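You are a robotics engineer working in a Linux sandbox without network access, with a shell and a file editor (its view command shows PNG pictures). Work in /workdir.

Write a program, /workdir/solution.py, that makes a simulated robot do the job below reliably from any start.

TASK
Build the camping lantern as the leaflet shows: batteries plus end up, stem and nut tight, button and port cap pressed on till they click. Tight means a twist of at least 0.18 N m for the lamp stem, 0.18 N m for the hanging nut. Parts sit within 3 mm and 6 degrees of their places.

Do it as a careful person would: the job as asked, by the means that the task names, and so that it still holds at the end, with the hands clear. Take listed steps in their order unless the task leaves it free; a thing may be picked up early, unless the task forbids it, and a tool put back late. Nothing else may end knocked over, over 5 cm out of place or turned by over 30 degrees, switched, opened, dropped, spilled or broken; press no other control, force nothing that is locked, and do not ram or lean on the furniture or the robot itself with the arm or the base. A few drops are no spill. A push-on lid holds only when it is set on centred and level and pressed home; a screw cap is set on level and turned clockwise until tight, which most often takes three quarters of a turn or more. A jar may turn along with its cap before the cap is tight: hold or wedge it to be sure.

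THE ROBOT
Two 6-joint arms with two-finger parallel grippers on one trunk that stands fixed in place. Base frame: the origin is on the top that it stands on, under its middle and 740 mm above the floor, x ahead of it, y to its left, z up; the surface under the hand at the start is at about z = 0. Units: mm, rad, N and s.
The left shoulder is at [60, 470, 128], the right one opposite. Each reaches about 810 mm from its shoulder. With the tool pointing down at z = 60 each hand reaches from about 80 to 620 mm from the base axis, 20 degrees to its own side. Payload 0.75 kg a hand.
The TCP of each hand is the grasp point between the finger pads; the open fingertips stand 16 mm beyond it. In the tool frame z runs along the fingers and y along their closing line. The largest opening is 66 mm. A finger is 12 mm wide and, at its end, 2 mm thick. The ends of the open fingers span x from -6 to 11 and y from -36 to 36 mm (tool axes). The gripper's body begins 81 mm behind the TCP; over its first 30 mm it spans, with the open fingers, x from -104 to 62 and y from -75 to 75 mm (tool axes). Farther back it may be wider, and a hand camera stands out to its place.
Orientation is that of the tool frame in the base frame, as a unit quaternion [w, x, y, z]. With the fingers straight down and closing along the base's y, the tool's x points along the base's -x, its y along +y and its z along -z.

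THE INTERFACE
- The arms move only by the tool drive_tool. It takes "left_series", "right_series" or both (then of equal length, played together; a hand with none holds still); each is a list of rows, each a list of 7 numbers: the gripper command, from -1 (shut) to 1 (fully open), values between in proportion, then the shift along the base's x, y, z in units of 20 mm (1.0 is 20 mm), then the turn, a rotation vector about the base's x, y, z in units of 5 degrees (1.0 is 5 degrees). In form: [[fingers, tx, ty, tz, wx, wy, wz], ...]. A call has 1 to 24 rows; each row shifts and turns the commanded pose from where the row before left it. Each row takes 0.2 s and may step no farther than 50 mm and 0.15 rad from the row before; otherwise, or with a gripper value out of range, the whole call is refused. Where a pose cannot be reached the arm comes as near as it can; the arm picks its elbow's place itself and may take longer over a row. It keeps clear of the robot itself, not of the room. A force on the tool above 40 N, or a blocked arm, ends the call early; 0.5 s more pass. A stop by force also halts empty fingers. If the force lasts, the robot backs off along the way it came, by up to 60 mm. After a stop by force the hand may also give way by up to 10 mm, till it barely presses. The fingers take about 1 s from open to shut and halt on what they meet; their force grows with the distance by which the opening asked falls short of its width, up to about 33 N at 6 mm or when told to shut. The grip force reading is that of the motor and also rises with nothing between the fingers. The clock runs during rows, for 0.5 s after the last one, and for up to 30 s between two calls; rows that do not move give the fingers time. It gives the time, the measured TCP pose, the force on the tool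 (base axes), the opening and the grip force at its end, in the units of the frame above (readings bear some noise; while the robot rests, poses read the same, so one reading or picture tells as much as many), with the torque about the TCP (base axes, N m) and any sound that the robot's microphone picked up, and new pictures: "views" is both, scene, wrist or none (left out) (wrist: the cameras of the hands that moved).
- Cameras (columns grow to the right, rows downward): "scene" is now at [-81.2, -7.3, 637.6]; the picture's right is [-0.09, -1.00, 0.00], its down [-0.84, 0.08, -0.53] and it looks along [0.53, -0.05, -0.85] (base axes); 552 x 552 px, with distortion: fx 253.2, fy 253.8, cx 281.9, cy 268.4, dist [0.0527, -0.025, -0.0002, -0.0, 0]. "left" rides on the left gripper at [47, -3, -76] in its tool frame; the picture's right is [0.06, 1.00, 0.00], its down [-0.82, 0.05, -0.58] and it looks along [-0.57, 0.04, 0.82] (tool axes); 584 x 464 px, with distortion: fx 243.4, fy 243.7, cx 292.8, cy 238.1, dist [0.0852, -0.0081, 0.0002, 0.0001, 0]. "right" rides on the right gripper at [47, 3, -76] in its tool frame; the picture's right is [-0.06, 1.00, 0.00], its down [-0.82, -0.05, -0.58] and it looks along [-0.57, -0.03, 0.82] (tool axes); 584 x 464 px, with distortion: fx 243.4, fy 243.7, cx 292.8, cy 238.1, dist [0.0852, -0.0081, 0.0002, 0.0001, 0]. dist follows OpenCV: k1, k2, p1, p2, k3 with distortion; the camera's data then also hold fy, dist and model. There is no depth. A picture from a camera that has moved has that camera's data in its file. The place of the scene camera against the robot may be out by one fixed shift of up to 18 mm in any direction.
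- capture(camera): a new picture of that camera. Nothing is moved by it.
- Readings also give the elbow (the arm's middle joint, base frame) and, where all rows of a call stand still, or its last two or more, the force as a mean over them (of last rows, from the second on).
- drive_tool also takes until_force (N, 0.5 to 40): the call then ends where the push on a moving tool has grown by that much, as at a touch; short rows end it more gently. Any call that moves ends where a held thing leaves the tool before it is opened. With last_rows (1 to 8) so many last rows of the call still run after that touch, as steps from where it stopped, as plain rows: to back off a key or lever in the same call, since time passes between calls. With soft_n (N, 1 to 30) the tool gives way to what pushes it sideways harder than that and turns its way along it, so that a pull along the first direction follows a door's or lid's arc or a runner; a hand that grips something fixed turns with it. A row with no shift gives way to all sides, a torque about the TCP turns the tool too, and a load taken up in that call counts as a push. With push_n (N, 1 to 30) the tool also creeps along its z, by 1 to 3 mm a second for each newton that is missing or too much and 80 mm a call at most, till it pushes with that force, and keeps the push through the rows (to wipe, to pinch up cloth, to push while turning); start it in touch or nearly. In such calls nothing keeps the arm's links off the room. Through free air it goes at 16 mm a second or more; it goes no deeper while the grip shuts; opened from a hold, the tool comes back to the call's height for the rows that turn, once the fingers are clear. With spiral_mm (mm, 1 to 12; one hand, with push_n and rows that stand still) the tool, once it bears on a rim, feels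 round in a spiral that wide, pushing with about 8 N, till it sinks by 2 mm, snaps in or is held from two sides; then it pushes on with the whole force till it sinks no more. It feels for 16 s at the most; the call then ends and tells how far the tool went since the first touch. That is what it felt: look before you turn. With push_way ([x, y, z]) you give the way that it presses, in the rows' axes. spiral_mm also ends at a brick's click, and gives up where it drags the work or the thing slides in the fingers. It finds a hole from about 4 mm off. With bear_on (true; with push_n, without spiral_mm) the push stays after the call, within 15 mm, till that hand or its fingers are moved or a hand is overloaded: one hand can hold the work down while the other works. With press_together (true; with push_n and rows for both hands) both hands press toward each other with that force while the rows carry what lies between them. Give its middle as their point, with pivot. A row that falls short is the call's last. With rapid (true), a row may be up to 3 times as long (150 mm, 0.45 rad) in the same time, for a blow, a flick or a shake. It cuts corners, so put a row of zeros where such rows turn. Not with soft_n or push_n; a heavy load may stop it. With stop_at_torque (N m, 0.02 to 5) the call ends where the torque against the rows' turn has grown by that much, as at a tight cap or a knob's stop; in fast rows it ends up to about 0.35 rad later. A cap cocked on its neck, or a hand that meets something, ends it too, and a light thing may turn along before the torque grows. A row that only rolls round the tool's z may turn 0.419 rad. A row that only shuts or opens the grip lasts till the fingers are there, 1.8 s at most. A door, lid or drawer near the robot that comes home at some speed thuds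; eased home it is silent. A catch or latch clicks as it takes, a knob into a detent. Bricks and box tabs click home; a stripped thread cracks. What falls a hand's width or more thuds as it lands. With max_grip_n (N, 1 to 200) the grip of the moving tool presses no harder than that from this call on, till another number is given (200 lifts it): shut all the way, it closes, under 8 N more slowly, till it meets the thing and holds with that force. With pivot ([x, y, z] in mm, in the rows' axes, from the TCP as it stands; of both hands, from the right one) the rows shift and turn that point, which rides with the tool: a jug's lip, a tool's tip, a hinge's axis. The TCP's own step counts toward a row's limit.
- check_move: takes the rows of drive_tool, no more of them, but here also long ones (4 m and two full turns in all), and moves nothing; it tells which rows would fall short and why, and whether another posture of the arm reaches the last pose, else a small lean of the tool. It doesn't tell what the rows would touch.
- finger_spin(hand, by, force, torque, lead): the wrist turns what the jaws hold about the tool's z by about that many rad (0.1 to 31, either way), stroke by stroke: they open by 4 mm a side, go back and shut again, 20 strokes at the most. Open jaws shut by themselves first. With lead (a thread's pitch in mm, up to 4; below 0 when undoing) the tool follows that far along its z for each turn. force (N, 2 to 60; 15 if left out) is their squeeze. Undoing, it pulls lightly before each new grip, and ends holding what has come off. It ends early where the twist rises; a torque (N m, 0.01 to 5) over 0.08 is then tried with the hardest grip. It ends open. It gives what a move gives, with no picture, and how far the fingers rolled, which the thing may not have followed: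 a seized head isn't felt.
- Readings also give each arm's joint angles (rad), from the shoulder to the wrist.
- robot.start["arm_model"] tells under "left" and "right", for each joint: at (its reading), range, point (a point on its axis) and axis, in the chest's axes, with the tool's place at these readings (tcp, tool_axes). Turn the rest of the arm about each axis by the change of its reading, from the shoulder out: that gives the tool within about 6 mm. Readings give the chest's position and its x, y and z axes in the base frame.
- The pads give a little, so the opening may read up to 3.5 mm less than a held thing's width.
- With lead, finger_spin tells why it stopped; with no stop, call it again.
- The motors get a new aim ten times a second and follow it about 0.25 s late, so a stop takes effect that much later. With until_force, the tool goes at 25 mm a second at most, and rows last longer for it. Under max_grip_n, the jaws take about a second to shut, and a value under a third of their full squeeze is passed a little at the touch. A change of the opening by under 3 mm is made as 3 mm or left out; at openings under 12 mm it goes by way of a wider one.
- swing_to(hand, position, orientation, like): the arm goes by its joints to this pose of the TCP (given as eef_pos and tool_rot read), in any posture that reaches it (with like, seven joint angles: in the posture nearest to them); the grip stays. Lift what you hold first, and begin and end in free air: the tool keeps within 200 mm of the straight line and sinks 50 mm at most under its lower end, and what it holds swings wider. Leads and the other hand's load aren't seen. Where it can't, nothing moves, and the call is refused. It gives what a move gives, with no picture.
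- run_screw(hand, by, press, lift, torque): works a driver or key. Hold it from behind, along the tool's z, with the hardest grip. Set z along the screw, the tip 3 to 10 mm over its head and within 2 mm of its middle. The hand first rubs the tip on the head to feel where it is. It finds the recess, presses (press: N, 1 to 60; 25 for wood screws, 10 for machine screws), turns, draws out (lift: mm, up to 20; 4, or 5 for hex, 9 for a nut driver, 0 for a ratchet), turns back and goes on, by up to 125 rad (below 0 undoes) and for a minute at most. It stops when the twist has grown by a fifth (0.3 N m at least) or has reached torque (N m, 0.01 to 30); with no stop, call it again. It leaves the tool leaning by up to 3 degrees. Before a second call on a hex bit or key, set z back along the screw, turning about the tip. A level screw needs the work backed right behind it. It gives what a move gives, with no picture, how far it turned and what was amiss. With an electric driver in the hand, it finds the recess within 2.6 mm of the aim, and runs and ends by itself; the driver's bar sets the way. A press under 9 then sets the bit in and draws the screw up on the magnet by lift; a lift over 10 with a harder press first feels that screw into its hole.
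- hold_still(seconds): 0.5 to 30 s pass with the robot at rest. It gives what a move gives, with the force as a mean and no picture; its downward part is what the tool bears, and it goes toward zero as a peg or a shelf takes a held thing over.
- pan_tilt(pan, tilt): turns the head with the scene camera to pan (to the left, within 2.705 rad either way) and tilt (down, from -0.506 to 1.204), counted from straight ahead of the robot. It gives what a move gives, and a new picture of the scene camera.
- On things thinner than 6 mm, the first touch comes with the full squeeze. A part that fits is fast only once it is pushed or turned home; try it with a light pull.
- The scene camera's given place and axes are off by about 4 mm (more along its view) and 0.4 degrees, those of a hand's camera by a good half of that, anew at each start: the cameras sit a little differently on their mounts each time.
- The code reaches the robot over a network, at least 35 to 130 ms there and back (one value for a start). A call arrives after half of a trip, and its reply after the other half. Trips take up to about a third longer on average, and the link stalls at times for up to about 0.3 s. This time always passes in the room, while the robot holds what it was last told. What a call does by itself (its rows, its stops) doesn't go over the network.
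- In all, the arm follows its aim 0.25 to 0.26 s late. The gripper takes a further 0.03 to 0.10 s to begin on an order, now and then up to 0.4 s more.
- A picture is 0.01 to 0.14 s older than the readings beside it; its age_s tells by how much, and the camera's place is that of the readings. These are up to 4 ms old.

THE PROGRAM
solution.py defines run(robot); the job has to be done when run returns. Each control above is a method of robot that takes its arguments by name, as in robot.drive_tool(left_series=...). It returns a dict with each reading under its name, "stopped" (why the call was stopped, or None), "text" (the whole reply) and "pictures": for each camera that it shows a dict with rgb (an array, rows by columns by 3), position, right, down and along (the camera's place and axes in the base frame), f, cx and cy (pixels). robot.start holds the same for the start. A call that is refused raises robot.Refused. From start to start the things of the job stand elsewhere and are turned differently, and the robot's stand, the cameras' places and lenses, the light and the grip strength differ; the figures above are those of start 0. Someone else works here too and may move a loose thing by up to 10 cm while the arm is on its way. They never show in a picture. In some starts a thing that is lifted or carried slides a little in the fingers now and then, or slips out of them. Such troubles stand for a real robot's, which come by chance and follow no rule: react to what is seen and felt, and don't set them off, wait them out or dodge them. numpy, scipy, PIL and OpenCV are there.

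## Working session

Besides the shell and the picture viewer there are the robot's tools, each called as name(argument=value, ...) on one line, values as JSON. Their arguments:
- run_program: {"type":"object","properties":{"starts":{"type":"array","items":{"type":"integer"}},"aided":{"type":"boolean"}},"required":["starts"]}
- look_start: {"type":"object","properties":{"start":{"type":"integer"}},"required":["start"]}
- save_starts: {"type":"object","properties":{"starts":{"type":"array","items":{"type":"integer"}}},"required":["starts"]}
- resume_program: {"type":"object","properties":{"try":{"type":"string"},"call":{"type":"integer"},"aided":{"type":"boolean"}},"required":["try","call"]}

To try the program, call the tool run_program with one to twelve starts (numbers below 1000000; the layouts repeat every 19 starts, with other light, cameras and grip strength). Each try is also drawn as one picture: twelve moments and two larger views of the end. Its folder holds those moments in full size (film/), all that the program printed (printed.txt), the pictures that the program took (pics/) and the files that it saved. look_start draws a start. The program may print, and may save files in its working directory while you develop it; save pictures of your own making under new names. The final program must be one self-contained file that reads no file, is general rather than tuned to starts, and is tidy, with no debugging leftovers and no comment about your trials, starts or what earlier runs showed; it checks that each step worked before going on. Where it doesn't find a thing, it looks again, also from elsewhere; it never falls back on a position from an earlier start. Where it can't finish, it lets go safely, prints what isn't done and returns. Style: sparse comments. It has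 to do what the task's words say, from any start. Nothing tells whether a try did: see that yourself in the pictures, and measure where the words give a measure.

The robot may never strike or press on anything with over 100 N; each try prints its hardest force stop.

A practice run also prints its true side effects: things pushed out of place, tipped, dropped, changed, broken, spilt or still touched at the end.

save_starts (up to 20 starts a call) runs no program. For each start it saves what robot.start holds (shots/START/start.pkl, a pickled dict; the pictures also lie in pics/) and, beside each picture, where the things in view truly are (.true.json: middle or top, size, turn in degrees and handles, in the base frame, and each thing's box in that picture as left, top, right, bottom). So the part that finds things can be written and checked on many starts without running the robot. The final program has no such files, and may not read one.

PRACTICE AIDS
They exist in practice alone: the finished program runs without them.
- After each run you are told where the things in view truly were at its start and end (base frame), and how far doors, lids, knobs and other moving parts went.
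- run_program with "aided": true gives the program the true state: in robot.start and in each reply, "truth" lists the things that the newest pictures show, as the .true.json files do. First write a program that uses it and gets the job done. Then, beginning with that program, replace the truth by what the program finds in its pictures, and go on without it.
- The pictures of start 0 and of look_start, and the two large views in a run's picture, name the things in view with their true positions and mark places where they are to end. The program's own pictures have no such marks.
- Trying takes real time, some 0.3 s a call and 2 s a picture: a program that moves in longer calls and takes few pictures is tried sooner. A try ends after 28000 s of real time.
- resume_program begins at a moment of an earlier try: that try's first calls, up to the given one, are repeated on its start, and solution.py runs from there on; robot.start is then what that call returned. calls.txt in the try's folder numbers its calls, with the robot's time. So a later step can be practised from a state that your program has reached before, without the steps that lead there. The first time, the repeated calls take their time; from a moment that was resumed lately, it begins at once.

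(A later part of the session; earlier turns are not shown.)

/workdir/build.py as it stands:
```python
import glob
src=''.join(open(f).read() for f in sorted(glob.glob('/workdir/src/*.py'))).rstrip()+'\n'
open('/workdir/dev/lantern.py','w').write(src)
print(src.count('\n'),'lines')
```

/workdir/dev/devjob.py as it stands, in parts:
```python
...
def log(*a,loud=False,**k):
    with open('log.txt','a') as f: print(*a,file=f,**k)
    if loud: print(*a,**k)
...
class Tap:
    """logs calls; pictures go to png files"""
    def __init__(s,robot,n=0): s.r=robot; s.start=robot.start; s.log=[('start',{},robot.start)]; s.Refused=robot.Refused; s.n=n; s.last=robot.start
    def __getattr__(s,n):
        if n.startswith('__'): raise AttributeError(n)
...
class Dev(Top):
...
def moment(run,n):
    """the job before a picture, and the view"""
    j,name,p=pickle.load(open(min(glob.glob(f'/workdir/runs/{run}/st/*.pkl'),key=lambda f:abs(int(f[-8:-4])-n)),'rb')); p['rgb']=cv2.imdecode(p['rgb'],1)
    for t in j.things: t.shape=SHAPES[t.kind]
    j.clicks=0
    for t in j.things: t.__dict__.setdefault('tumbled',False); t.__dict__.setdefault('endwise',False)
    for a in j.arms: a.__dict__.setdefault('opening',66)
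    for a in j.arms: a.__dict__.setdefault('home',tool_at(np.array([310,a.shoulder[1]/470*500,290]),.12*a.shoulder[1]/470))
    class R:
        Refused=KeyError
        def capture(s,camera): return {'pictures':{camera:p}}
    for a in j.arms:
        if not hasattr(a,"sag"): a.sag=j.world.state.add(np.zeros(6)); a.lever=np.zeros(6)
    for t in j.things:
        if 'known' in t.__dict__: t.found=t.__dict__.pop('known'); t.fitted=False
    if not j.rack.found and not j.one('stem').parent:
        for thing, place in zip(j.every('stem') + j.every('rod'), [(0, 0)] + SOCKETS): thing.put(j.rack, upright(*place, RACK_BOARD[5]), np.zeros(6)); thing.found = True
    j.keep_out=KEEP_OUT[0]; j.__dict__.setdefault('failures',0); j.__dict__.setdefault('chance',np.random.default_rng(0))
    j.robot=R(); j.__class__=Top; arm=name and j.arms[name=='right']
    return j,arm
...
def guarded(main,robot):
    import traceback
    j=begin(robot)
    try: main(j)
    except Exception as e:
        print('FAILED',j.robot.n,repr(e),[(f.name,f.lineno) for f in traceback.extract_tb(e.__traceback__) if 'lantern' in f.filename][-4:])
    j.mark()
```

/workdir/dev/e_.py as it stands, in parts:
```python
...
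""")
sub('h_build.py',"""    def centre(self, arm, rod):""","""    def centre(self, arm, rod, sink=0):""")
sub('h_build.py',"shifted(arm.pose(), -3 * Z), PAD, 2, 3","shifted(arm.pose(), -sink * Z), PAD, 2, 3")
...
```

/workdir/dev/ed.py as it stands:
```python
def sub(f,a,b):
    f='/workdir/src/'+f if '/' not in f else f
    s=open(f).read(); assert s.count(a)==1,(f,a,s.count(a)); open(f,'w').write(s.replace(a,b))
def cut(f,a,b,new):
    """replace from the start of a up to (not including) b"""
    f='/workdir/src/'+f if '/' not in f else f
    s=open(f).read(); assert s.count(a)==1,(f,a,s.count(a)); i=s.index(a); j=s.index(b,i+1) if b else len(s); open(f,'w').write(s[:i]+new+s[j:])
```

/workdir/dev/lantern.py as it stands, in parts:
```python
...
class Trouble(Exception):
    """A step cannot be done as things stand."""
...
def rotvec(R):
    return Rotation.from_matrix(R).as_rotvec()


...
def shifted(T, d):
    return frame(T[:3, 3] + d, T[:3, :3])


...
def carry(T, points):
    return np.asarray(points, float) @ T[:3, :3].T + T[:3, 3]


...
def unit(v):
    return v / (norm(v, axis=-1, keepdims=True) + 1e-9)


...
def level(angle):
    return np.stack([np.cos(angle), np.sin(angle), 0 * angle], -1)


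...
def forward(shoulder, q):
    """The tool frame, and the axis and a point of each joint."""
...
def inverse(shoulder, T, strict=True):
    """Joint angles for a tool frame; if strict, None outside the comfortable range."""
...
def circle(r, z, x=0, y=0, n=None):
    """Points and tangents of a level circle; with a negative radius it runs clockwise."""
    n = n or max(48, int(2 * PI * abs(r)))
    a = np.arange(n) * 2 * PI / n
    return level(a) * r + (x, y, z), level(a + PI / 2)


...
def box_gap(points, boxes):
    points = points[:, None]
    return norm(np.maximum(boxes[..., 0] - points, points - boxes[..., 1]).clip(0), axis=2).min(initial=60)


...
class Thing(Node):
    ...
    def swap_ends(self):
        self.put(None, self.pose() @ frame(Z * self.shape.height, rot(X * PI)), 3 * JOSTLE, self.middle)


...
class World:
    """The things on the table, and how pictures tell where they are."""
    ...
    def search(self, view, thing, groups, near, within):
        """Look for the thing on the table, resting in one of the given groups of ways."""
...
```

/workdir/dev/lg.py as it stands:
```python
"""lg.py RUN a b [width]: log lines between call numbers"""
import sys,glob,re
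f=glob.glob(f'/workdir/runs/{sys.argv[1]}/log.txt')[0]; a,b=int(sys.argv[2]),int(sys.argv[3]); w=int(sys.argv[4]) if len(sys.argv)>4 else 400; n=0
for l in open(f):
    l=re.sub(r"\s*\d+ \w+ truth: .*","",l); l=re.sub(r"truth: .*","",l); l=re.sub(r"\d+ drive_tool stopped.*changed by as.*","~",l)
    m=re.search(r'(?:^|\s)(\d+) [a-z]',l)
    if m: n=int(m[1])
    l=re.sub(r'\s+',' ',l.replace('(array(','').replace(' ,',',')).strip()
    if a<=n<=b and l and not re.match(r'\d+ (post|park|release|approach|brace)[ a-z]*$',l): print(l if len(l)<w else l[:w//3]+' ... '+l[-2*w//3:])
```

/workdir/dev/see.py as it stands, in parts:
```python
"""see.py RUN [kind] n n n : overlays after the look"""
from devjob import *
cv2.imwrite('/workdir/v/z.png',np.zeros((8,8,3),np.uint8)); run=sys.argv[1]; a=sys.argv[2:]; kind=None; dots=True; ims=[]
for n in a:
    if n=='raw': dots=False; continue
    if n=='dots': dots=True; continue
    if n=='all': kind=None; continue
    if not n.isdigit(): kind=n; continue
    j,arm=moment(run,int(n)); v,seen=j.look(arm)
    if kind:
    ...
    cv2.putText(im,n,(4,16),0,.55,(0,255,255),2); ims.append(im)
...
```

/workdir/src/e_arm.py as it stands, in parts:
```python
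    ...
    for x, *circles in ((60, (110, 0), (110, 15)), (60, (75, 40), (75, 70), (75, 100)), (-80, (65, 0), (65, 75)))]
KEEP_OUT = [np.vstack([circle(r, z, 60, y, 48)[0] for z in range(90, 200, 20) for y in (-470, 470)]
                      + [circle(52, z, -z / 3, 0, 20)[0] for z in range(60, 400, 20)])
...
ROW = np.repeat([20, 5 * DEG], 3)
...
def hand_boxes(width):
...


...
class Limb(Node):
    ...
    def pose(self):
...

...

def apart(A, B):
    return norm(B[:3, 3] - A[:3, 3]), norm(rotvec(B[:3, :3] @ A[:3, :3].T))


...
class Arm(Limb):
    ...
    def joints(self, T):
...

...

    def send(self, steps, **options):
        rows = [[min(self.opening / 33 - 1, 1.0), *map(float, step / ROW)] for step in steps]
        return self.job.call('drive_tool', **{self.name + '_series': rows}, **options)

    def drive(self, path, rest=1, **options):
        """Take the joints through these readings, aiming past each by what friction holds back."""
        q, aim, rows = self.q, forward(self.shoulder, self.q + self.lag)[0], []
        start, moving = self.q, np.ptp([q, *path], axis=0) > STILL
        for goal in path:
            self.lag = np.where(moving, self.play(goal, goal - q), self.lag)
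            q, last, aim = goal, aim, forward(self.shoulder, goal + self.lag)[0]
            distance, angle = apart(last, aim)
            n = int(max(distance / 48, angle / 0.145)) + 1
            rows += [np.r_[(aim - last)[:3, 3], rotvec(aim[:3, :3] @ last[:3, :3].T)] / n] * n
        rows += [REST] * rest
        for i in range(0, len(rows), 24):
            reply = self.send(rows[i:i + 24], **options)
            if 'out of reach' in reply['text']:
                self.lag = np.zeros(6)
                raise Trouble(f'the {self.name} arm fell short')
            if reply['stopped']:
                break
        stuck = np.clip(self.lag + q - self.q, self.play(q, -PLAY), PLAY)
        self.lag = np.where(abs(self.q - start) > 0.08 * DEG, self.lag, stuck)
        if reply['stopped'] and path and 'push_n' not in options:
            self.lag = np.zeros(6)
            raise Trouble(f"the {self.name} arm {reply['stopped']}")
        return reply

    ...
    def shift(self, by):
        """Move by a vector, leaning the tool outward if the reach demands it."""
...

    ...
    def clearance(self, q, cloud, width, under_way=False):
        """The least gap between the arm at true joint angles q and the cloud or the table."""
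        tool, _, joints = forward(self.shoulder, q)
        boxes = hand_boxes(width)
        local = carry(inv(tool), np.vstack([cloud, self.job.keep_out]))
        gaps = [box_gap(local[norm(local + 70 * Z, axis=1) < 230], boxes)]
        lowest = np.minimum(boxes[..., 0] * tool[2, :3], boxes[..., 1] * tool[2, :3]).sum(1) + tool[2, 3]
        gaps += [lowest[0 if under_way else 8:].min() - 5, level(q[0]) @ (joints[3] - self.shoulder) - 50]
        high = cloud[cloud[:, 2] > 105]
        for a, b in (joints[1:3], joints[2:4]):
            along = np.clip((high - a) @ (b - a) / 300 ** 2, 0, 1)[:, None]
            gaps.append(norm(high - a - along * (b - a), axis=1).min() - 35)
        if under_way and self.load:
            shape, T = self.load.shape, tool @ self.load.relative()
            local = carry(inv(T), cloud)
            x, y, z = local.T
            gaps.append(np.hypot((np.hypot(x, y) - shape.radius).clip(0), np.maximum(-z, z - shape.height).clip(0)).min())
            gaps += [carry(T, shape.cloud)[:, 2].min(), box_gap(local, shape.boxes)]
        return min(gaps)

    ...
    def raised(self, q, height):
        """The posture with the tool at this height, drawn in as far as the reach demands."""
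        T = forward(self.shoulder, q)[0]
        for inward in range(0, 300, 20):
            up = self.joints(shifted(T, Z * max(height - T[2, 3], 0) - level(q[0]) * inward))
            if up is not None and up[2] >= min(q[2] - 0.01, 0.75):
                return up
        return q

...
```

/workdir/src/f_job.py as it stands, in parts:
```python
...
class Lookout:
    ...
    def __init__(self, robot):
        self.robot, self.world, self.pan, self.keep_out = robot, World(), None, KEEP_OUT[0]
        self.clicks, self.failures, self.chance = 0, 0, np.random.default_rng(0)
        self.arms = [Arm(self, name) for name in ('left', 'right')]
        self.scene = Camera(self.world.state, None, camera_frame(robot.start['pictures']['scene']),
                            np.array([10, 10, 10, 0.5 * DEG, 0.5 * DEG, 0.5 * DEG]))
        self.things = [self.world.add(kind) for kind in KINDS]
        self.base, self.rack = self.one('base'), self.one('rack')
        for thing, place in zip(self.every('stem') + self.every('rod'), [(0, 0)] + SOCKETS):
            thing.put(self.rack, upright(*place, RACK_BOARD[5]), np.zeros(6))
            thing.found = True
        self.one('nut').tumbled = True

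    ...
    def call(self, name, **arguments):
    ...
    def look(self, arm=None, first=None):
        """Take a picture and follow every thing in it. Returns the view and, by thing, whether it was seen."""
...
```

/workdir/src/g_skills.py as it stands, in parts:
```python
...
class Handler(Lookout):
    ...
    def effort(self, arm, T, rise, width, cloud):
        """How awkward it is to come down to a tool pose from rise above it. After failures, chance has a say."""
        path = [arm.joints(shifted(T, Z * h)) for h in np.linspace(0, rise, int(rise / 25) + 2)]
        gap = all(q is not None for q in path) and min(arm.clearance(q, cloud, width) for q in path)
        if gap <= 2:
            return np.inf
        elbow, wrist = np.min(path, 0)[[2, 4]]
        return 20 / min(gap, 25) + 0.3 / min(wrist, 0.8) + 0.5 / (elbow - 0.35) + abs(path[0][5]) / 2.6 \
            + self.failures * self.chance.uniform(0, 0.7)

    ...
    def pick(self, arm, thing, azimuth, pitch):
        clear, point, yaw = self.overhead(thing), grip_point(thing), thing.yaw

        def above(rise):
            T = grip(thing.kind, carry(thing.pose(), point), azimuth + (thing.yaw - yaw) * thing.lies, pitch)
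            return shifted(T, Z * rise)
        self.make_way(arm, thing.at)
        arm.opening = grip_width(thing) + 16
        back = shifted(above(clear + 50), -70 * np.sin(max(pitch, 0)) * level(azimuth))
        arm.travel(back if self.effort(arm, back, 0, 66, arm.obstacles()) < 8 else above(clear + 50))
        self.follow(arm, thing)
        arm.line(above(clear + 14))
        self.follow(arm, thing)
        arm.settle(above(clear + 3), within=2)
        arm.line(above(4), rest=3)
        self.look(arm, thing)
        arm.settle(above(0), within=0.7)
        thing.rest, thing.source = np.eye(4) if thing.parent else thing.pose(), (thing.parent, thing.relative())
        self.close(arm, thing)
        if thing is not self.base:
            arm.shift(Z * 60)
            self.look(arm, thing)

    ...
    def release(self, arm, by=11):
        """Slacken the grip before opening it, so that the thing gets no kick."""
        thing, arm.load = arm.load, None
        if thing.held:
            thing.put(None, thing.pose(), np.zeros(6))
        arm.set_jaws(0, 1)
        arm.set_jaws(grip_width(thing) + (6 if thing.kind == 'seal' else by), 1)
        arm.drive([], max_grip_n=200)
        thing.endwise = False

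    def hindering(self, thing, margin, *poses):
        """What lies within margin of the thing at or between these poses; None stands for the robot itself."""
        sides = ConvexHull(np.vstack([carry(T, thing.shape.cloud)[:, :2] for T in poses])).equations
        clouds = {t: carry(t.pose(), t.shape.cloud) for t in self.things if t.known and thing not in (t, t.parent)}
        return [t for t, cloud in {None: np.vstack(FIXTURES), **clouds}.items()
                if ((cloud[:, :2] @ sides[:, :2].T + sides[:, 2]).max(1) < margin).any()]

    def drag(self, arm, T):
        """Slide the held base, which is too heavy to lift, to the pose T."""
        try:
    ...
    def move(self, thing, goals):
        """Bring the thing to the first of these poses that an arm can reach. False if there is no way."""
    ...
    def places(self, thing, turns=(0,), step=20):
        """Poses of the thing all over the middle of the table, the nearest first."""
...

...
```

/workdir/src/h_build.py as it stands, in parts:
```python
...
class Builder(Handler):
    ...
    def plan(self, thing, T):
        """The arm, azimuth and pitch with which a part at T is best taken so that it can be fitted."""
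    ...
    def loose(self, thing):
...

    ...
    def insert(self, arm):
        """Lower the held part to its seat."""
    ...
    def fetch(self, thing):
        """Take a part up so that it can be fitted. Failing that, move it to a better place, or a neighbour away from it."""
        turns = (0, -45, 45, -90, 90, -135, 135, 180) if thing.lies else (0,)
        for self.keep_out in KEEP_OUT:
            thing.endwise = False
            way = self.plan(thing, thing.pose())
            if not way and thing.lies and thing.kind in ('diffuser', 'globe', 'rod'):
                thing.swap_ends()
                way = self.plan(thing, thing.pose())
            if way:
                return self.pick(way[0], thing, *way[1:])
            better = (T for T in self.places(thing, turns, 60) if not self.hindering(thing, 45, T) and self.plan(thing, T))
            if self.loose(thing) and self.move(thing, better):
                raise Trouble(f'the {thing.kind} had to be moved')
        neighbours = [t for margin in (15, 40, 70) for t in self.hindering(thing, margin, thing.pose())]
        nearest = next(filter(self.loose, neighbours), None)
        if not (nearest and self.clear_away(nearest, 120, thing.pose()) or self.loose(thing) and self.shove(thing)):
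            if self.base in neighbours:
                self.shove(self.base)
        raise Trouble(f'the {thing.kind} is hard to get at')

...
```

```bash
cd /workdir/dev; python - <<'E'
from ed import *
cut('e_arm.py',"KEEP_OUT = [np.vstack","PLAY = ",'''FOOTPRINT = np.array([101 * way / norm(way, 4) for way in circle(1, 0)[0]])
KEEP_OUT = np.vstack(  # roughly where the robot lets no hand go
    [circle(52, z, -z / 3, 0, 20)[0] for z in range(60, 400, 20)]
    + [(FOOTPRINT if z < 90 else circle(80, 0, n=32)[0]) + (60, y, z) for z in range(24, 200, 20) for y in (-470, 470)])
''')
sub('e_arm.py',"np.vstack([cloud, self.job.keep_out])","np.vstack([cloud, KEEP_OUT])")
sub('e_arm.py','''def apart(A, B):
    return norm(B[:3, 3] - A[:3, 3]), norm(rotvec(B[:3, :3] @ A[:3, :3].T))
''','''def stride(A, B):
    return np.r_[B[:3, 3] - A[:3, 3], rotvec(B[:3, :3] @ A[:3, :3].T)]


def apart(A, B):
    return norm(stride(A, B).reshape(2, 3), axis=1)


def off_body(T):
    """The level direction away from the robot's body for a hand at T; zero unless it is close."""
    local = carry(inv(T), KEEP_OUT)
    close = box_gap(local[norm(local, axis=1) < 200], hand_boxes(66)) < 26
    return close * unit((T[:3, 3] - KEEP_OUT[norm(local, axis=1).argmin()]) * (1, 1, 0))
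''')
sub('e_arm.py','''    def send(self, steps, **options):
        rows = [[min(self.opening / 33 - 1, 1.0), *map(float, step / ROW)] for step in steps]
        return self.job.call('drive_tool', **{self.name + '_series': rows}, **options)
''','''    def send(self, steps, call='drive_tool', **options):
        rows = [[min(self.opening / 33 - 1, 1.0), *map(float, step / ROW)] for step in steps]
        return self.job.call(call, **{self.name + '_series': rows}, **options)

    def crowding(self, T, rise):
        """The cost of coming down to T close to the robot's body; the robot is asked how much room it leaves."""
        away = off_body(T)
        for spare, cost in ((0, np.inf), (4, 5), (8, 2)) if away.any() else ():
            path = [inverse(self.shoulder, shifted(T, Z * h - spare * away), False) - self.error
                    for h in np.linspace(rise + 10, 0, 16)]
            poses = [forward(self.shoulder, q)[0] for q in (*np.linspace(self.q + self.lag, path[0], 5), *path[1:])]
            if 'body' in self.send(map(stride, poses, poses[1:]), 'check_move')['text']:
                return cost
        return 0
''')
sub('e_arm.py',"rows += [np.r_[(aim - last)[:3, 3], rotvec(aim[:3, :3] @ last[:3, :3].T)] / n] * n","rows += [stride(last, aim) / n] * n")
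sub('e_arm.py','''        T = forward(self.shoulder, q)[0]
        for inward in range(0, 300, 20):
            up = self.joints(shifted(T, Z * max(height - T[2, 3], 0) - level(q[0]) * inward))
''','''        T = forward(self.shoulder, q)[0]
        rise = max(height - T[2, 3], 0)
        T = shifted(T, Z * rise + min(rise / 2, 30) * off_body(T))
        for inward in range(0, 300, 20):
            up = self.joints(shifted(T, -level(q[0]) * inward))
''')
sub('f_job.py',"self.robot, self.world, self.pan, self.keep_out = robot, World(), None, KEEP_OUT[0]","self.robot, self.world, self.pan = robot, World(), None")
sub('g_skills.py',"            + self.failures * self.chance.uniform(0, 0.7)","            + arm.crowding(T, max(rise - 36, 0)) + self.failures * self.chance.uniform(0, 0.7)")
sub('g_skills.py',"back = shifted(above(clear + 50), -70 * np.sin(max(pitch, 0)) * level(azimuth))","away = 25 * off_body(above(0))\n        back = shifted(above(clear + 50), away - 70 * np.sin(max(pitch, 0)) * level(azimuth))")
sub('g_skills.py',"            arm.shift(Z * 60)\n            self.look(arm, thing)","            arm.shift(Z * 60 + 0.6 * away * (not thing.source[0]))\n            self.look(arm, thing)")
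cut('h_build.py',"        for self.keep_out in KEEP_OUT:","        neighbours = [t for margin",'''        thing.endwise = False
        way = self.plan(thing, thing.pose())
        if not way and thing.lies and thing.kind in ('diffuser', 'globe', 'rod'):
            thing.swap_ends()
            way = self.plan(thing, thing.pose())
        if way:
            return self.pick(way[0], thing, *way[1:])
        better = (T for T in self.places(thing, turns, 60) if not self.hindering(thing, 45, T) and self.plan(thing, T))
        if self.loose(thing) and self.move(thing, better):
            raise Trouble(f'the {thing.kind} had to be moved')
''')
sub('/workdir/dev/devjob.py',"j.keep_out=KEEP_OUT[0]; ","")
sub('/workdir/dev/devjob.py',"        def capture(s,camera): return {'pictures':{camera:p}}","        def capture(s,camera): return {'pictures':{camera:p}}\n        def check_move(s,**k): return {'text':''}")
sub('/workdir/dev/devjob.py',"            else:\n                s.last=r","            elif n=='check_move': log('x' if 'body' in r['text'] else '?' if 'short' in r['text'] else '.',end='')\n            else:\n                s.last=r")
E
cd ..; python build.py; grep -n "keep_out" src/*.py
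cat > dev/sol_full.py <<'E'
import sys; sys.path.insert(0,'/workdir/dev')
from devjob import *
import re
ST=int(re.search(r'start(\d+)',os.getcwd())[1])
UPTO={}.get(ST,99)
def main(j):
    lantern.Builder=lambda robot:j
    if UPTO<99:
        steps=list(j.steps())[:UPTO]; Dev.steps=lambda s:steps; Dev.inspect=lambda s:None
    lantern.run(j.robot); log('END',j.robot.n,loud=True)
def run(robot): guarded(main,robot)
E
sed 's/UPTO={}.get(ST,99)/UPTO={143:6}.get(ST,2)/' dev/sol_full.py > solution.py
```

```text
2196 lines
```

run_program(starts=[143,141,27,103,8,46,19,36])

```text
start 143: the program ran to its end; ended at 730 s after 1369 calls; force stops 0; side effects: none; picture: runs/051_start143/film.png
truly, at the start (base frame, mm): lantern base middle [307.0, -18.0, 50.0], turned -108.0 degrees; large battery middle [133.0, 95.0, 25.0], turned 69.0 degrees; guard rod middle [218.0, 299.0, 88.0], turned -94.0 degrees; large battery middle [206.0, 371.0, 25.0], turned -41.0 degrees; guard rod middle [260.0, 296.0, 88.0], turned -94.0 degrees; large battery middle [346.0, 420.0, 25.0], turned 15.0 degrees; guard rod middle [303.0, 293.0, 88.0], turned -94.0 degrees; large battery middle [229.0, -137.0, 25.0], turned 103.0 degrees; guard rod middle [346.0, 289.0, 88.0], turned -94.0 degrees; battery cover middle [355.0, 178.0, 23.0], turned -93.0 degrees; diffuser tube middle [112.0, 275.0, 37.0], turned 37.0 degrees; globe seal middle [78.0, -239.0, 4.0], turned 20.0 degrees; lantern globe middle [385.0, -198.0, 50.0], turned -91.0 degrees; reflector disc middle [265.0, -240.0, 12.0], turned -83.0 degrees; lantern hood middle [491.0, -358.0, 20.0], turned -19.0 degrees; lamp stem middle [402.0, 285.0, 76.0], turned -94.0 degrees
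truly, at the end (base frame, mm): lantern base middle [167.0, -9.0, 50.0], turned -114.0 degrees; large battery middle [159.0, -5.0, 37.0], turned -66.0 degrees; guard rod middle [218.0, 299.0, 88.0], turned -94.0 degrees; large battery middle [174.0, -45.0, 37.0], turned -147.0 degrees; guard rod middle [260.0, 296.0, 88.0], turned -94.0 degrees; large battery middle [211.0, -29.0, 37.0], turned -56.0 degrees; guard rod middle [303.0, 293.0, 88.0], turned -94.0 degrees; large battery middle [198.0, 10.0, 37.0], turned 116.0 degrees; guard rod middle [346.0, 289.0, 88.0], turned -94.0 degrees; battery cover middle [355.0, 178.0, 23.0], turned -93.0 degrees; diffuser tube middle [112.0, 275.0, 37.0], turned 37.0 degrees; globe seal middle [78.0, -239.0, 4.0], turned 20.0 degrees; lantern globe middle [385.0, -198.0, 50.0], turned -91.0 degrees; reflector disc middle [265.0, -240.0, 12.0], turned -83.0 degrees; lantern hood middle [491.0, -358.0, 20.0], turned -19.0 degrees; lamp stem middle [402.0, 285.0, 76.0], turned -94.0 degrees
165 move battery [132. 177.   0.]
230 move base [182. -18.  -0.]
1201 pick l battery -9 0 TROUBLE the battery is not where it was
END 1369
MARK 1369

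start 141: the program ran to its end; ended at 357 s after 409 calls; force stops 0; side effects: none; picture: runs/051_start141/film.png
truly, at the start (base frame, mm): lantern base middle [218.0, -64.0, 50.0], turned 30.0 degrees; large battery middle [335.0, 142.0, 25.0], turned 40.0 degrees; guard rod middle [215.0, 266.0, 88.0], turned -89.0 degrees; large battery middle [421.0, -12.0, 25.0], turned 60.0 degrees; guard rod middle [258.0, 267.0, 88.0], turned -89.0 degrees; large battery middle [171.0, 132.0, 25.0], turned -79.0 degrees; guard rod middle [301.0, 268.0, 88.0], turned -89.0 degrees; large battery middle [494.0, 284.0, 25.0], turned 106.0 degrees; guard rod middle [344.0, 268.0, 88.0], turned -89.0 degrees; battery cover middle [274.0, 403.0, 23.0], turned 42.0 degrees; diffuser tube middle [397.0, 94.0, 37.0], turned -145.0 degrees; globe seal middle [195.0, -286.0, 4.0], turned -55.0 degrees; lantern globe middle [538.0, -253.0, 50.0], turned -83.0 degrees; reflector disc middle [321.0, -296.0, 12.0], turned 87.0 degrees; lantern hood middle [473.0, -426.0, 20.0], turned 5.0 degrees; lamp stem middle [400.0, 269.0, 76.0], turned -89.0 degrees
truly, at the end (base frame, mm): lantern base middle [182.0, -33.0, 50.0], turned 33.0 degrees; large battery middle [335.0, 142.0, 25.0], turned 40.0 degrees; guard rod middle [215.0, 266.0, 88.0], turned -89.0 degrees; large battery middle [421.0, -12.0, 25.0], turned 60.0 degrees; guard rod middle [258.0, 267.0, 88.0], turned -89.0 degrees; large battery middle [171.0, 132.0, 25.0], turned -79.0 degrees; guard rod middle [301.0, 268.0, 88.0], turned -89.0 degrees; large battery middle [494.0, 284.0, 25.0], turned 106.0 degrees; guard rod middle [344.0, 268.0, 88.0], turned -89.0 degrees; battery cover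 middle [274.0, 403.0, 23.0], turned 42.0 degrees; diffuser tube middle [397.0, 94.0, 37.0], turned -145.0 degrees; globe seal middle [195.0, -286.0, 4.0], turned -55.0 degrees; lantern globe middle [538.0, -253.0, 50.0], turned -83.0 degrees; reflector disc middle [321.0, -296.0, 12.0], turned 87.0 degrees; lantern hood middle [473.0, -426.0, 20.0], turned 5.0 degrees; lamp stem middle [400.0, 269.0, 76.0], turned -89.0 degrees
122 move base [178. -18.  -0.]
183 pick r cap 78 -20 TROUBLE the right arm fell short
193 move cap [  81. -350.   -0.]
261 shove cap (False, array([  81., -350.,   -0.]))
261 install cap TROUBLE the cap is hard to get at
269 move cap [  81. -350.   -0.]
335 shove cap (False, array([  81., -350.,   -0.]))
335 install cap TROUBLE the cap is hard to get at
END 409
MARK 409

start 27: the program ran to its end; ended at 297 s after 224 calls; force stops 0; side effects: none; picture: runs/051_start27/film.png
truly, at the start (base frame, mm): lantern base middle [218.0, -64.0, 50.0], turned 30.0 degrees; large battery middle [335.0, 142.0, 25.0], turned 40.0 degrees; guard rod middle [215.0, 266.0, 88.0], turned -89.0 degrees; large battery middle [421.0, -12.0, 25.0], turned 60.0 degrees; guard rod middle [258.0, 267.0, 88.0], turned -89.0 degrees; large battery middle [171.0, 132.0, 25.0], turned -79.0 degrees; guard rod middle [301.0, 268.0, 88.0], turned -89.0 degrees; large battery middle [494.0, 284.0, 25.0], turned 106.0 degrees; guard rod middle [344.0, 268.0, 88.0], turned -89.0 degrees; battery cover middle [274.0, 403.0, 23.0], turned 42.0 degrees; diffuser tube middle [397.0, 94.0, 37.0], turned -145.0 degrees; globe seal middle [195.0, -286.0, 4.0], turned -55.0 degrees; lantern globe middle [538.0, -253.0, 50.0], turned -83.0 degrees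; reflector disc middle [321.0, -296.0, 12.0], turned 87.0 degrees; lantern hood middle [473.0, -426.0, 20.0], turned 5.0 degrees; lamp stem middle [400.0, 269.0, 76.0], turned -89.0 degrees
truly, at the end (base frame, mm): lantern base middle [187.0, -36.0, 50.0], turned 33.0 degrees; large battery middle [335.0, 142.0, 25.0], turned 40.0 degrees; guard rod middle [215.0, 266.0, 88.0], turned -89.0 degrees; large battery middle [421.0, -12.0, 25.0], turned 60.0 degrees; guard rod middle [258.0, 267.0, 88.0], turned -89.0 degrees; large battery middle [171.0, 132.0, 25.0], turned -79.0 degrees; guard rod middle [301.0, 268.0, 88.0], turned -89.0 degrees; large battery middle [494.0, 284.0, 25.0], turned 106.0 degrees; guard rod middle [344.0, 268.0, 88.0], turned -89.0 degrees; battery cover middle [274.0, 403.0, 23.0], turned 42.0 degrees; diffuser tube middle [397.0, 94.0, 37.0], turned -145.0 degrees; globe seal middle [195.0, -286.0, 4.0], turned -55.0 degrees; lantern globe middle [538.0, -253.0, 50.0], turned -83.0 degrees; reflector disc middle [321.0, -296.0, 12.0], turned 87.0 degrees; lantern hood middle [473.0, -426.0, 20.0], turned 5.0 degrees; lamp stem middle [400.0, 269.0, 76.0], turned -89.0 degrees
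116 move base [180. -19.  -0.]
END 224
MARK 224

start 103: the program ran to its end; ended at 300 s after 250 calls; force stops 0; side effects: none; picture: runs/051_start103/film.png
truly, at the start (base frame, mm): lantern base middle [218.0, -64.0, 50.0], turned 30.0 degrees; large battery middle [335.0, 142.0, 25.0], turned 40.0 degrees; guard rod middle [215.0, 266.0, 88.0], turned -89.0 degrees; large battery middle [421.0, -12.0, 25.0], turned 60.0 degrees; guard rod middle [258.0, 267.0, 88.0], turned -89.0 degrees; large battery middle [171.0, 132.0, 25.0], turned -79.0 degrees; guard rod middle [301.0, 268.0, 88.0], turned -89.0 degrees; large battery middle [494.0, 284.0, 25.0], turned 106.0 degrees; guard rod middle [344.0, 268.0, 88.0], turned -89.0 degrees; battery cover middle [274.0, 403.0, 23.0], turned 42.0 degrees; diffuser tube middle [397.0, 94.0, 37.0], turned -145.0 degrees; globe seal middle [195.0, -286.0, 4.0], turned -55.0 degrees; lantern globe middle [538.0, -253.0, 50.0], turned -83.0 degrees; reflector disc middle [321.0, -296.0, 12.0], turned 87.0 degrees; lantern hood middle [473.0, -426.0, 20.0], turned 5.0 degrees; lamp stem middle [400.0, 269.0, 76.0], turned -89.0 degrees
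truly, at the end (base frame, mm): lantern base middle [186.0, -33.0, 50.0], turned 31.0 degrees; large battery middle [335.0, 142.0, 25.0], turned 40.0 degrees; guard rod middle [215.0, 266.0, 88.0], turned -89.0 degrees; large battery middle [421.0, -12.0, 25.0], turned 60.0 degrees; guard rod middle [258.0, 267.0, 88.0], turned -89.0 degrees; large battery middle [171.0, 132.0, 25.0], turned -79.0 degrees; guard rod middle [301.0, 268.0, 88.0], turned -89.0 degrees; large battery middle [494.0, 284.0, 25.0], turned 106.0 degrees; guard rod middle [344.0, 268.0, 88.0], turned -89.0 degrees; battery cover middle [274.0, 403.0, 23.0], turned 42.0 degrees; diffuser tube middle [397.0, 94.0, 37.0], turned -145.0 degrees; globe seal middle [195.0, -286.0, 4.0], turned -55.0 degrees; lantern globe middle [538.0, -253.0, 50.0], turned -83.0 degrees; reflector disc middle [321.0, -296.0, 12.0], turned 87.0 degrees; lantern hood middle [473.0, -426.0, 20.0], turned 5.0 degrees; lamp stem middle [400.0, 269.0, 76.0], turned -89.0 degrees
138 move base [183. -19.  -0.]
END 250
MARK 250

start 8: the program ran to its end; ended at 356 s after 278 calls; force stops 0; side effects: none; picture: runs/051_start8/film.png
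truly, at the start (base frame, mm): lantern base middle [218.0, -64.0, 50.0], turned 30.0 degrees; large battery middle [335.0, 142.0, 25.0], turned 40.0 degrees; guard rod middle [215.0, 266.0, 88.0], turned -89.0 degrees; large battery middle [421.0, -12.0, 25.0], turned 60.0 degrees; guard rod middle [258.0, 267.0, 88.0], turned -89.0 degrees; large battery middle [171.0, 132.0, 25.0], turned -79.0 degrees; guard rod middle [301.0, 268.0, 88.0], turned -89.0 degrees; large battery middle [494.0, 284.0, 25.0], turned 106.0 degrees; guard rod middle [344.0, 268.0, 88.0], turned -89.0 degrees; battery cover middle [274.0, 403.0, 23.0], turned 42.0 degrees; diffuser tube middle [397.0, 94.0, 37.0], turned -145.0 degrees; globe seal middle [195.0, -286.0, 4.0], turned -55.0 degrees; lantern globe middle [538.0, -253.0, 50.0], turned -83.0 degrees; reflector disc middle [321.0, -296.0, 12.0], turned 87.0 degrees; lantern hood middle [473.0, -426.0, 20.0], turned 5.0 degrees; lamp stem middle [400.0, 269.0, 76.0], turned -89.0 degrees
truly, at the end (base frame, mm): lantern base middle [189.0, -36.0, 50.0], turned 32.0 degrees; large battery middle [335.0, 142.0, 25.0], turned 40.0 degrees; guard rod middle [215.0, 266.0, 88.0], turned -89.0 degrees; large battery middle [421.0, -12.0, 25.0], turned 60.0 degrees; guard rod middle [258.0, 267.0, 88.0], turned -89.0 degrees; large battery middle [171.0, 132.0, 25.0], turned -79.0 degrees; guard rod middle [301.0, 268.0, 88.0], turned -89.0 degrees; large battery middle [494.0, 284.0, 25.0], turned 106.0 degrees; guard rod middle [344.0, 268.0, 88.0], turned -89.0 degrees; battery cover middle [274.0, 403.0, 23.0], turned 42.0 degrees; diffuser tube middle [397.0, 94.0, 37.0], turned -145.0 degrees; globe seal middle [195.0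, -286.0, 4.0], turned -55.0 degrees; lantern globe middle [538.0, -253.0, 50.0], turned -83.0 degrees; reflector disc middle [321.0, -296.0, 12.0], turned 87.0 degrees; lantern hood middle [473.0, -426.0, 20.0], turned 5.0 degrees; lamp stem middle [400.0, 269.0, 76.0], turned -89.0 degrees
121 move base [185. -22.  -0.]
224 move cap [ 311. -180.   -0.]
224 install cap TROUBLE the cap had to be moved
END 278
MARK 278

start 46: the program ran to its end; ended at 426 s after 537 calls; force stops 0; side effects: none; picture: runs/051_start46/film.png
truly, at the start (base frame, mm): lantern base middle [218.0, -64.0, 50.0], turned 30.0 degrees; large battery middle [335.0, 142.0, 25.0], turned 40.0 degrees; guard rod middle [215.0, 266.0, 88.0], turned -89.0 degrees; large battery middle [421.0, -12.0, 25.0], turned 60.0 degrees; guard rod middle [258.0, 267.0, 88.0], turned -89.0 degrees; large battery middle [171.0, 132.0, 25.0], turned -79.0 degrees; guard rod middle [301.0, 268.0, 88.0], turned -89.0 degrees; large battery middle [494.0, 284.0, 25.0], turned 106.0 degrees; guard rod middle [344.0, 268.0, 88.0], turned -89.0 degrees; battery cover middle [274.0, 403.0, 23.0], turned 42.0 degrees; diffuser tube middle [397.0, 94.0, 37.0], turned -145.0 degrees; globe seal middle [195.0, -286.0, 4.0], turned -55.0 degrees; lantern globe middle [538.0, -253.0, 50.0], turned -83.0 degrees; reflector disc middle [321.0, -296.0, 12.0], turned 87.0 degrees; lantern hood middle [473.0, -426.0, 20.0], turned 5.0 degrees; lamp stem middle [400.0, 269.0, 76.0], turned -89.0 degrees
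truly, at the end (base frame, mm): lantern base middle [199.0, -32.0, 50.0], turned 31.0 degrees; large battery middle [335.0, 142.0, 25.0], turned 40.0 degrees; guard rod middle [215.0, 266.0, 88.0], turned -89.0 degrees; large battery middle [421.0, -12.0, 25.0], turned 60.0 degrees; guard rod middle [258.0, 267.0, 88.0], turned -89.0 degrees; large battery middle [171.0, 132.0, 25.0], turned -79.0 degrees; guard rod middle [301.0, 268.0, 88.0], turned -89.0 degrees; large battery middle [494.0, 284.0, 25.0], turned 106.0 degrees; guard rod middle [344.0, 268.0, 88.0], turned -89.0 degrees; battery cover middle [274.0, 403.0, 23.0], turned 42.0 degrees; diffuser tube middle [397.0, 94.0, 37.0], turned -145.0 degrees; globe seal middle [195.0, -286.0, 4.0], turned -55.0 degrees; lantern globe middle [538.0, -253.0, 50.0], turned -83.0 degrees; reflector disc middle [321.0, -296.0, 12.0], turned 87.0 degrees; lantern hood middle [473.0, -426.0, 20.0], turned 5.0 degrees; lamp stem middle [400.0, 269.0, 76.0], turned -89.0 degrees
129 move base [188. -19.  -0.]
187 pick l cap 181 -30 TROUBLE the cap is not where it was
200 pick r cap 76 -20 TROUBLE the cap is not where it was
496 install cap TROUBLE the cap did not click
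516 install cap TROUBLE the cap did not click
END 537
MARK 537

start 19: the program ran to its end; ended at 415 s after 312 calls; force stops 0; side effects: none; picture: runs/051_start19/film.png
truly, at the start (base frame, mm): lantern base middle [345.0, -82.0, 50.0], turned -79.0 degrees; large battery middle [230.0, 55.0, 25.0], turned -58.0 degrees; guard rod middle [188.0, 276.0, 88.0], turned -85.0 degrees; large battery middle [482.0, -76.0, 25.0], turned 81.0 degrees; guard rod middle [230.0, 280.0, 88.0], turned -85.0 degrees; large battery middle [442.0, 200.0, 25.0], turned 167.0 degrees; guard rod middle [273.0, 283.0, 88.0], turned -85.0 degrees; large battery middle [331.0, 96.0, 25.0], turned -145.0 degrees; guard rod middle [316.0, 287.0, 88.0], turned -85.0 degrees; battery cover middle [446.0, 74.0, 23.0], turned -88.0 degrees; diffuser tube middle [142.0, 130.0, 37.0], turned -80.0 degrees; globe seal middle [345.0, -464.0, 4.0], turned 83.0 degrees; lantern globe middle [455.0, -290.0, 50.0], turned -91.0 degrees; reflector disc middle [309.0, -289.0, 12.0], turned -91.0 degrees; lantern hood middle [575.0, -440.0, 20.0], turned 113.0 degrees; lamp stem middle [372.0, 292.0, 76.0], turned -85.0 degrees
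truly, at the end (base frame, mm): lantern base middle [231.0, 25.0, 50.0], turned -27.0 degrees; large battery middle [169.0, 200.0, 25.0], turned -58.0 degrees; guard rod middle [188.0, 276.0, 88.0], turned -85.0 degrees; large battery middle [482.0, -76.0, 25.0], turned 81.0 degrees; guard rod middle [230.0, 280.0, 88.0], turned -85.0 degrees; large battery middle [442.0, 200.0, 25.0], turned 167.0 degrees; guard rod middle [273.0, 283.0, 88.0], turned -85.0 degrees; large battery middle [331.0, 96.0, 25.0], turned -145.0 degrees; guard rod middle [316.0, 287.0, 88.0], turned -85.0 degrees; battery cover middle [446.0, 74.0, 23.0], turned -88.0 degrees; diffuser tube middle [142.0, 130.0, 37.0], turned -80.0 degrees; globe seal middle [345.0, -464.0, 4.0], turned 83.0 degrees; lantern globe middle [455.0, -290.0, 50.0], turned -91.0 degrees; reflector disc middle [309.0, -289.0, 12.0], turned -91.0 degrees; lantern hood middle [575.0, -440.0, 20.0], turned 113.0 degrees; lamp stem middle [372.0, 292.0, 76.0], turned -85.0 degrees
58 pick l battery -79 0 TROUBLE the battery slipped in the fingers
116 move battery [169. 203.   0.]
139 move base [239.  44.  -0.]
END 312
MARK 312

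start 36: the program ran to its end; ended at 517 s after 1277 calls; force stops 0; side effects: none; picture: runs/051_start36/film.png
truly, at the start (base frame, mm): lantern base middle [336.0, -120.0, 50.0], turned -90.0 degrees; large battery middle [151.0, 327.0, 25.0], turned -13.0 degrees; guard rod middle [263.0, 248.0, 88.0], turned -92.0 degrees; large battery middle [198.0, 193.0, 25.0], turned 158.0 degrees; guard rod middle [306.0, 246.0, 88.0], turned -92.0 degrees; large battery middle [446.0, 154.0, 25.0], turned -144.0 degrees; guard rod middle [349.0, 245.0, 88.0], turned -92.0 degrees; large battery middle [404.0, 13.0, 25.0], turned 141.0 degrees; guard rod middle [392.0, 243.0, 88.0], turned -92.0 degrees; battery cover middle [305.0, 122.0, 23.0], turned -79.0 degrees; diffuser tube middle [157.0, -36.0, 37.0], turned 56.0 degrees; globe seal middle [170.0, -345.0, 4.0], turned 177.0 degrees; lantern globe middle [407.0, -332.0, 50.0], turned -115.0 degrees; reflector disc middle [273.0, -425.0, 12.0], turned -91.0 degrees; lantern hood middle [581.0, -409.0, 20.0], turned 174.0 degrees; lamp stem middle [448.0, 241.0, 76.0], turned -92.0 degrees
truly, at the end (base frame, mm): lantern base middle [165.0, -27.0, 50.0], turned -71.0 degrees; large battery middle [151.0, 327.0, 25.0], turned -13.0 degrees; guard rod middle [263.0, 248.0, 88.0], turned -92.0 degrees; large battery middle [198.0, 193.0, 25.0], turned 158.0 degrees; guard rod middle [306.0, 246.0, 88.0], turned -92.0 degrees; large battery middle [446.0, 154.0, 25.0], turned -144.0 degrees; guard rod middle [349.0, 245.0, 88.0], turned -92.0 degrees; large battery middle [404.0, 13.0, 25.0], turned 141.0 degrees; guard rod middle [392.0, 243.0, 88.0], turned -92.0 degrees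; battery cover middle [305.0, 122.0, 23.0], turned -79.0 degrees; diffuser tube middle [149.0, -201.0, 37.0], turned 58.0 degrees; globe seal middle [170.0, -345.0, 4.0], turned 177.0 degrees; lantern globe middle [407.0, -332.0, 50.0], turned -115.0 degrees; reflector disc middle [273.0, -425.0, 12.0], turned -91.0 degrees; lantern hood middle [581.0, -409.0, 20.0], turned 174.0 degrees; lamp stem middle [448.0, 241.0, 76.0], turned -92.0 degrees
141 move diffuser [ 151. -200.    0.]
189 move nut [ 212. -217.   16.]
239 move base [185. -18.  -0.]
END 1277
MARK 1277
```

```bash
cd /workdir/dev; python lg.py 051_start141 165 409 200 | grep -v "survey$" | head -70; echo ------; python lg.py 051_start46 180 537 260 | grep -v "survey$"; for s in 143 36 27; do echo $s $(tr -cd 'x' < ../runs/051_start$s/log.txt | wc -c) $(grep -c check_move ../runs/051_start$s/calls.txt); done
```

```text
165 look l base:0.84
169 drive_tool heard: snap
~171 install button [-0. -0. 41.5] tilt 0.0
171 install cap
171 detour l 57
177 look s leaf:0.90 base:0.88 hood:0.81
.x
179 pick r cap 78 -20
182 look r cap:0.97
183 pick r cap 78 -20 TROUBLE the right arm fell short
183 install cap TROUBLE the right arm fell short
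183 install cap
186 look s leaf:0.90 hood:0.82 cove:0.84
x
187 move cap
xxxxxx193 move cap [ 81. -350. -0.]
193 shove cap
x.x........x...............x...x....................................261 shove cap (False, array([ 81., -350., -0.]))
261 install cap TROUBLE the cap is hard to get at
261 install cap
262 look s leaf:0.94 hood:0.83 cove:0.85
x
263 move cap
xxxxxx269 move cap [ 81. -350. -0.]
269 shove cap
.x.......x...............x...x....................................335 shove cap (False, array([ 81., -350., -0.]))
335 install cap TROUBLE the cap is hard to get at
335 install cap
336 look s leaf:0.94 hood:0.84 cove:0.84
336 hunt cap
..x..........x...
356 look r
356 hunt cap [ 81. -349. 8.] lean 0 yaw -0
.xx
359 pick r cap 78 -20
361 look r cap:0.97
363 look r cap:0.95
366 look r cap:0.93
370 look r cap:0.99 [-252., -214.3, 59.8]), 0.3, 0.9860015, 16.4)
370 pick r cap 78 -20 w16.4
375 look r base:0.86 [ 18.8, -85.1, 62.1]), 0.5, 0.95057476, 16.7)
376 look l base:0.83 [ 18.8, -85.1, 63. ]), 0.2, 0.9276946, 16.7)
(-0.6 0.0 58.6 F4) 378 look r base:0.84 [ 18.9, -85., 58.6]), 0.2, 0.9473346, 17.2)
379 look l base:0.83 [ 18.9, -85., 59.1]), 0.2, 0.97723645, 17.2)
(-0.2 -0.3 57.3 F4)(0.1 0.2 56.6 F4)(0.3 0.1 54.3 F4)(0.5 0.3 52.2 F4)(0.1 -0.2 50.4 F4)(-0.5 0.4 48.0 F2)(0.2 -0.4 46.2 F4)(0.0 -0.5 44.3 F4)
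391 confirm r cap
392 look r base:0.87
393 look l base:0.83
394 confirm r cap [ 0.1 -0.2 42.8] tilt 0.4
398 look r base:0.87 !rod
399 look l base:0.85
403 drive_tool heard: snap
~405 install cap [ 0. 0. 41.5] tilt 0.0
END 409
------
184 look s leaf:0.83 base:0.86 hood:0.83
184 move cap
184 pick l cap 181 -30
187 look l !cap:0.00
187 pick l cap 181 -30 TROUBLE the cap is not where it was
187 move cap TROUBLE the cap is not where it was
187 install cap TROUBLE the cap is not where it was
187 install cap
190 look s leaf:0.84 hood:0.82 cove:0.85
.x
192 pick r cap 76 -20
... 198 look r cap:0.97
200 look r !cap:0.00
200 pick r cap 76 -20 TROUBLE the cap is not where it was
200 install cap TROUBLE the cap is not where it was
200 install cap
203 look s leaf:0.87 hood:0.82 cove:0.85
........x...................................................................x..x...........................................................x....................x....................................................................................
448 pick r cap 46 -10
451 look r cap:0.97 base:0.59
453 look r cap:0.97
456 look r cap:0.96
460 look r cap:0.98 [-189.9, -217.8, 59. ]), 0.1, 0.98307276, 16.2)
460 pick r cap 46 -10 w16.2
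464 look r base:0.86 leaf:0.86 [ 18.9, -84.5, 64.4]), 0.6, 0.9573741, 16.2)
465 look l base:0.83 leaf:0.94 [ 18.5, -84.5, 65.9]), 0.6, 0.98459065, 16.2)
(0.2 0.9 58.0 F5) 467 look r base:0.86 leaf:0.97 [ 19.6, -83.7, 57.9]), 0.4, 0.9515071, 17.0)
468 look l base:0.83 leaf:0.94 [ 19.6, -83.8, 58.1]), 0.4, 0.98326874, 17.0)
(-1.2 0.8 54.2 F3)(0.2 0.2 53.4 F5)(-0.0 -0.2 51.0 F4)(0.3 0.1 49.1 F4)(0.6 -0.0 47.5 F4)(0.0 -0.4 45.0 F5)(0.1 -0.3 43.8 F4)
479 confirm r cap
480 look r base:0.90 leaf:0.96
481 look l base:0.83 leaf:0.94
482 confirm r cap [ 0.4 -0.3 43. ] tilt 0.1
486 look r base:0.90 rack:0.72 !glob
487 look l base:0.80 leaf:0.57
~
493 confirm r cap
494 look r base:0.90 rack:0.64
495 look l base:0.79 leaf:0.57
496 confirm r cap [ 0.5 -0.4 43. ] tilt 0.3
496 install cap TROUBLE the cap did not click
496 install cap
501 look s leaf:0.80 hood:0.82 cove:0.85
507 look r base:0.93
508 look l base:0.78 leaf:0.67
~
513 confirm r cap
514 look r base:0.92 leaf:0.81
515 look l base:0.79 leaf:0.61
516 confirm r cap [ 0.5 -0.4 42.9] tilt 0.3
516 install cap TROUBLE the cap did not click
516 install cap
521 look s leaf:0.81 hood:0.83 cove:0.86
527 look r base:0.91 rack:0.70 !glob
528 look l base:0.83 leaf:0.93
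531 drive_tool heard: snap
~533 install cap [-0. -0. 41.5] tilt 0.0
END 537
143 50 987
36 8 1061
27 2 70
```

```bash
cd /workdir/dev; cat mv.py; python mv.py 051_start46 486 493; python mv.py 051_start46 508 513; python mv.py 051_start46 528 533 T;  python see.py 051_start46 raw cap:4 486 487 494 495 507 508 527 528
```

```text
"""mv.py RUN a b : the moves"""
from dbg import *
def moves(run):
    f=open(glob.glob(f'/workdir/runs/{run}/moves.pkl')[0],'rb'); out=[]
    while 1:
        try: out.append(pickle.load(f))
        except EOFError: return out
if __name__=='__main__':
  for n,name,k,r in moves(sys.argv[1]):
    if int(sys.argv[2])<=n<=int(sys.argv[3]):
        for h in ('left','right'):
            if h+'_series' in k or k.get('hand')==h:
                rows=np.array(k.get(h+'_series',[[0]*7]))
                print(n,name[:6],h[0],'t%.0f'%r['t'],len(rows),'j%.2f'%rows[-1,0],(rows[:,1:4].sum(0)*20).round(1),{a:b for a,b in k.items() if 'series' not in a and a!='hand'} or '',r[h+'_eef_pos'],'w',r[h+'_width'],'g',r[h+'_finger_force'],'F',r[h+'_ft_force'],*(['T',r[h+'_torque']] if len(sys.argv)>4 else []),(r['stopped'] or '')[:60],r.get('heard') or '')
488 drive_ r t328 4 j-1.00 [ -2.3  -4.6 -26.9]  [252.3, -87.0, 91.5] w 0.0 g 25.6 F [0.5, 1.3, 5.2]  
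489 drive_ r t329 4 j-1.00 [-0.1  2.  -5. ]  [252.1, -84.5, 87.4] w 0.0 g 25.9 F [-0.1, 0.6, 4.8]  
490 drive_ r t330 4 j-1.00 [ 0.1  0.3 -2.1]  [252.0, -84.2, 84.7] w 0.0 g 26.3 F [0.5, 0.4, 5.3]  
491 drive_ r t333 10 j-1.00 [0. 0. 0.] {'push_n': 28, 'push_way': [0, 0, -1]} [252.1, -82.6, 73.9] w 0.0 g 26.0 F [-2.3, -7.6, 30.0]  
492 drive_ r t334 12 j-1.00 [ 0.  0. 18.] {'until_force': 0.5} [251.8, -82.8, 74.4] w 0.0 g 25.8 F [-1.2, -2.7, 2.4] stopped in row 1 (right hand): the force on the tool changed 
493 drive_ r t335 6 j-1.00 [ 0.7  1.5 48.7]  [252.2, -81.8, 113.2] w 0.0 g 25.5 F [0.2, 1.7, -7.2]  
509 drive_ r t368 4 j-1.00 [ -3.   -1.1 -25.5]  [251.7, -86.9, 87.0] w 0.0 g 25.7 F [0.9, 0.8, 4.7]  
510 drive_ r t369 4 j-1.00 [ 0.5  1.7 -1.6]  [252.3, -85.2, 84.6] w 0.0 g 25.9 F [-1.2, -1.1, 3.6]  
511 drive_ r t371 10 j-1.00 [0. 0. 0.] {'push_n': 30, 'push_way': [0, 0, -1]} [253.0, -83.0, 74.0] w 0.0 g 25.9 F [-2.6, -7.2, 32.7]  
512 drive_ r t372 12 j-1.00 [ 0.  0. 18.] {'until_force': 0.5} [252.7, -83.2, 74.4] w 0.0 g 25.9 F [-1.7, -3.1, 3.6] stopped in row 2 (right hand): the force on the tool changed 
513 drive_ r t374 6 j-1.00 [ 0.6  1.5 48.8]  [252.6, -82.4, 113.7] w 0.0 g 25.8 F [0.8, 2.0, -6.9]  
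529 drive_ r t407 4 j-1.00 [  0.5   1.9 -21.1]  [253.4, -83.2, 89.3] w 0.0 g 25.8 F [0.7, 1.0, 4.6] T [-0.36, 0.1, 0.03]  
530 drive_ r t408 4 j-1.00 [-0.9 -0.5 -3.2]  [252.9, -84.2, 85.6] w 0.0 g 26.3 F [0.1, -0.1, 3.3] T [-0.38, 0.11, 0.02]  
531 drive_ r t411 10 j-1.00 [0. 0. 0.] {'push_n': 30, 'push_way': [0, 0, -1]} [252.5, -84.1, 73.7] w 0.0 g 25.8 F [-3.6, -7.9, 33.2] T [-0.49, 0.38, 0.06]  snap
532 drive_ r t411 12 j-1.00 [ 0.  0. 18.] {'until_force': 0.5} [252.5, -84.5, 73.7] w 0.0 g 25.7 F [0.0, -1.4, 0.9] T [0.2, -0.03, -0.01] stopped in row 1 (right hand): the force on the tool changed 
533 drive_ r t413 6 j-1.00 [ 0.6  1.5 48.7]  [253.2, -83.3, 112.4] w 0.0 g 25.8 F [1.4, 1.5, -6.9] T [0.34, -0.17, 0.02]  
```

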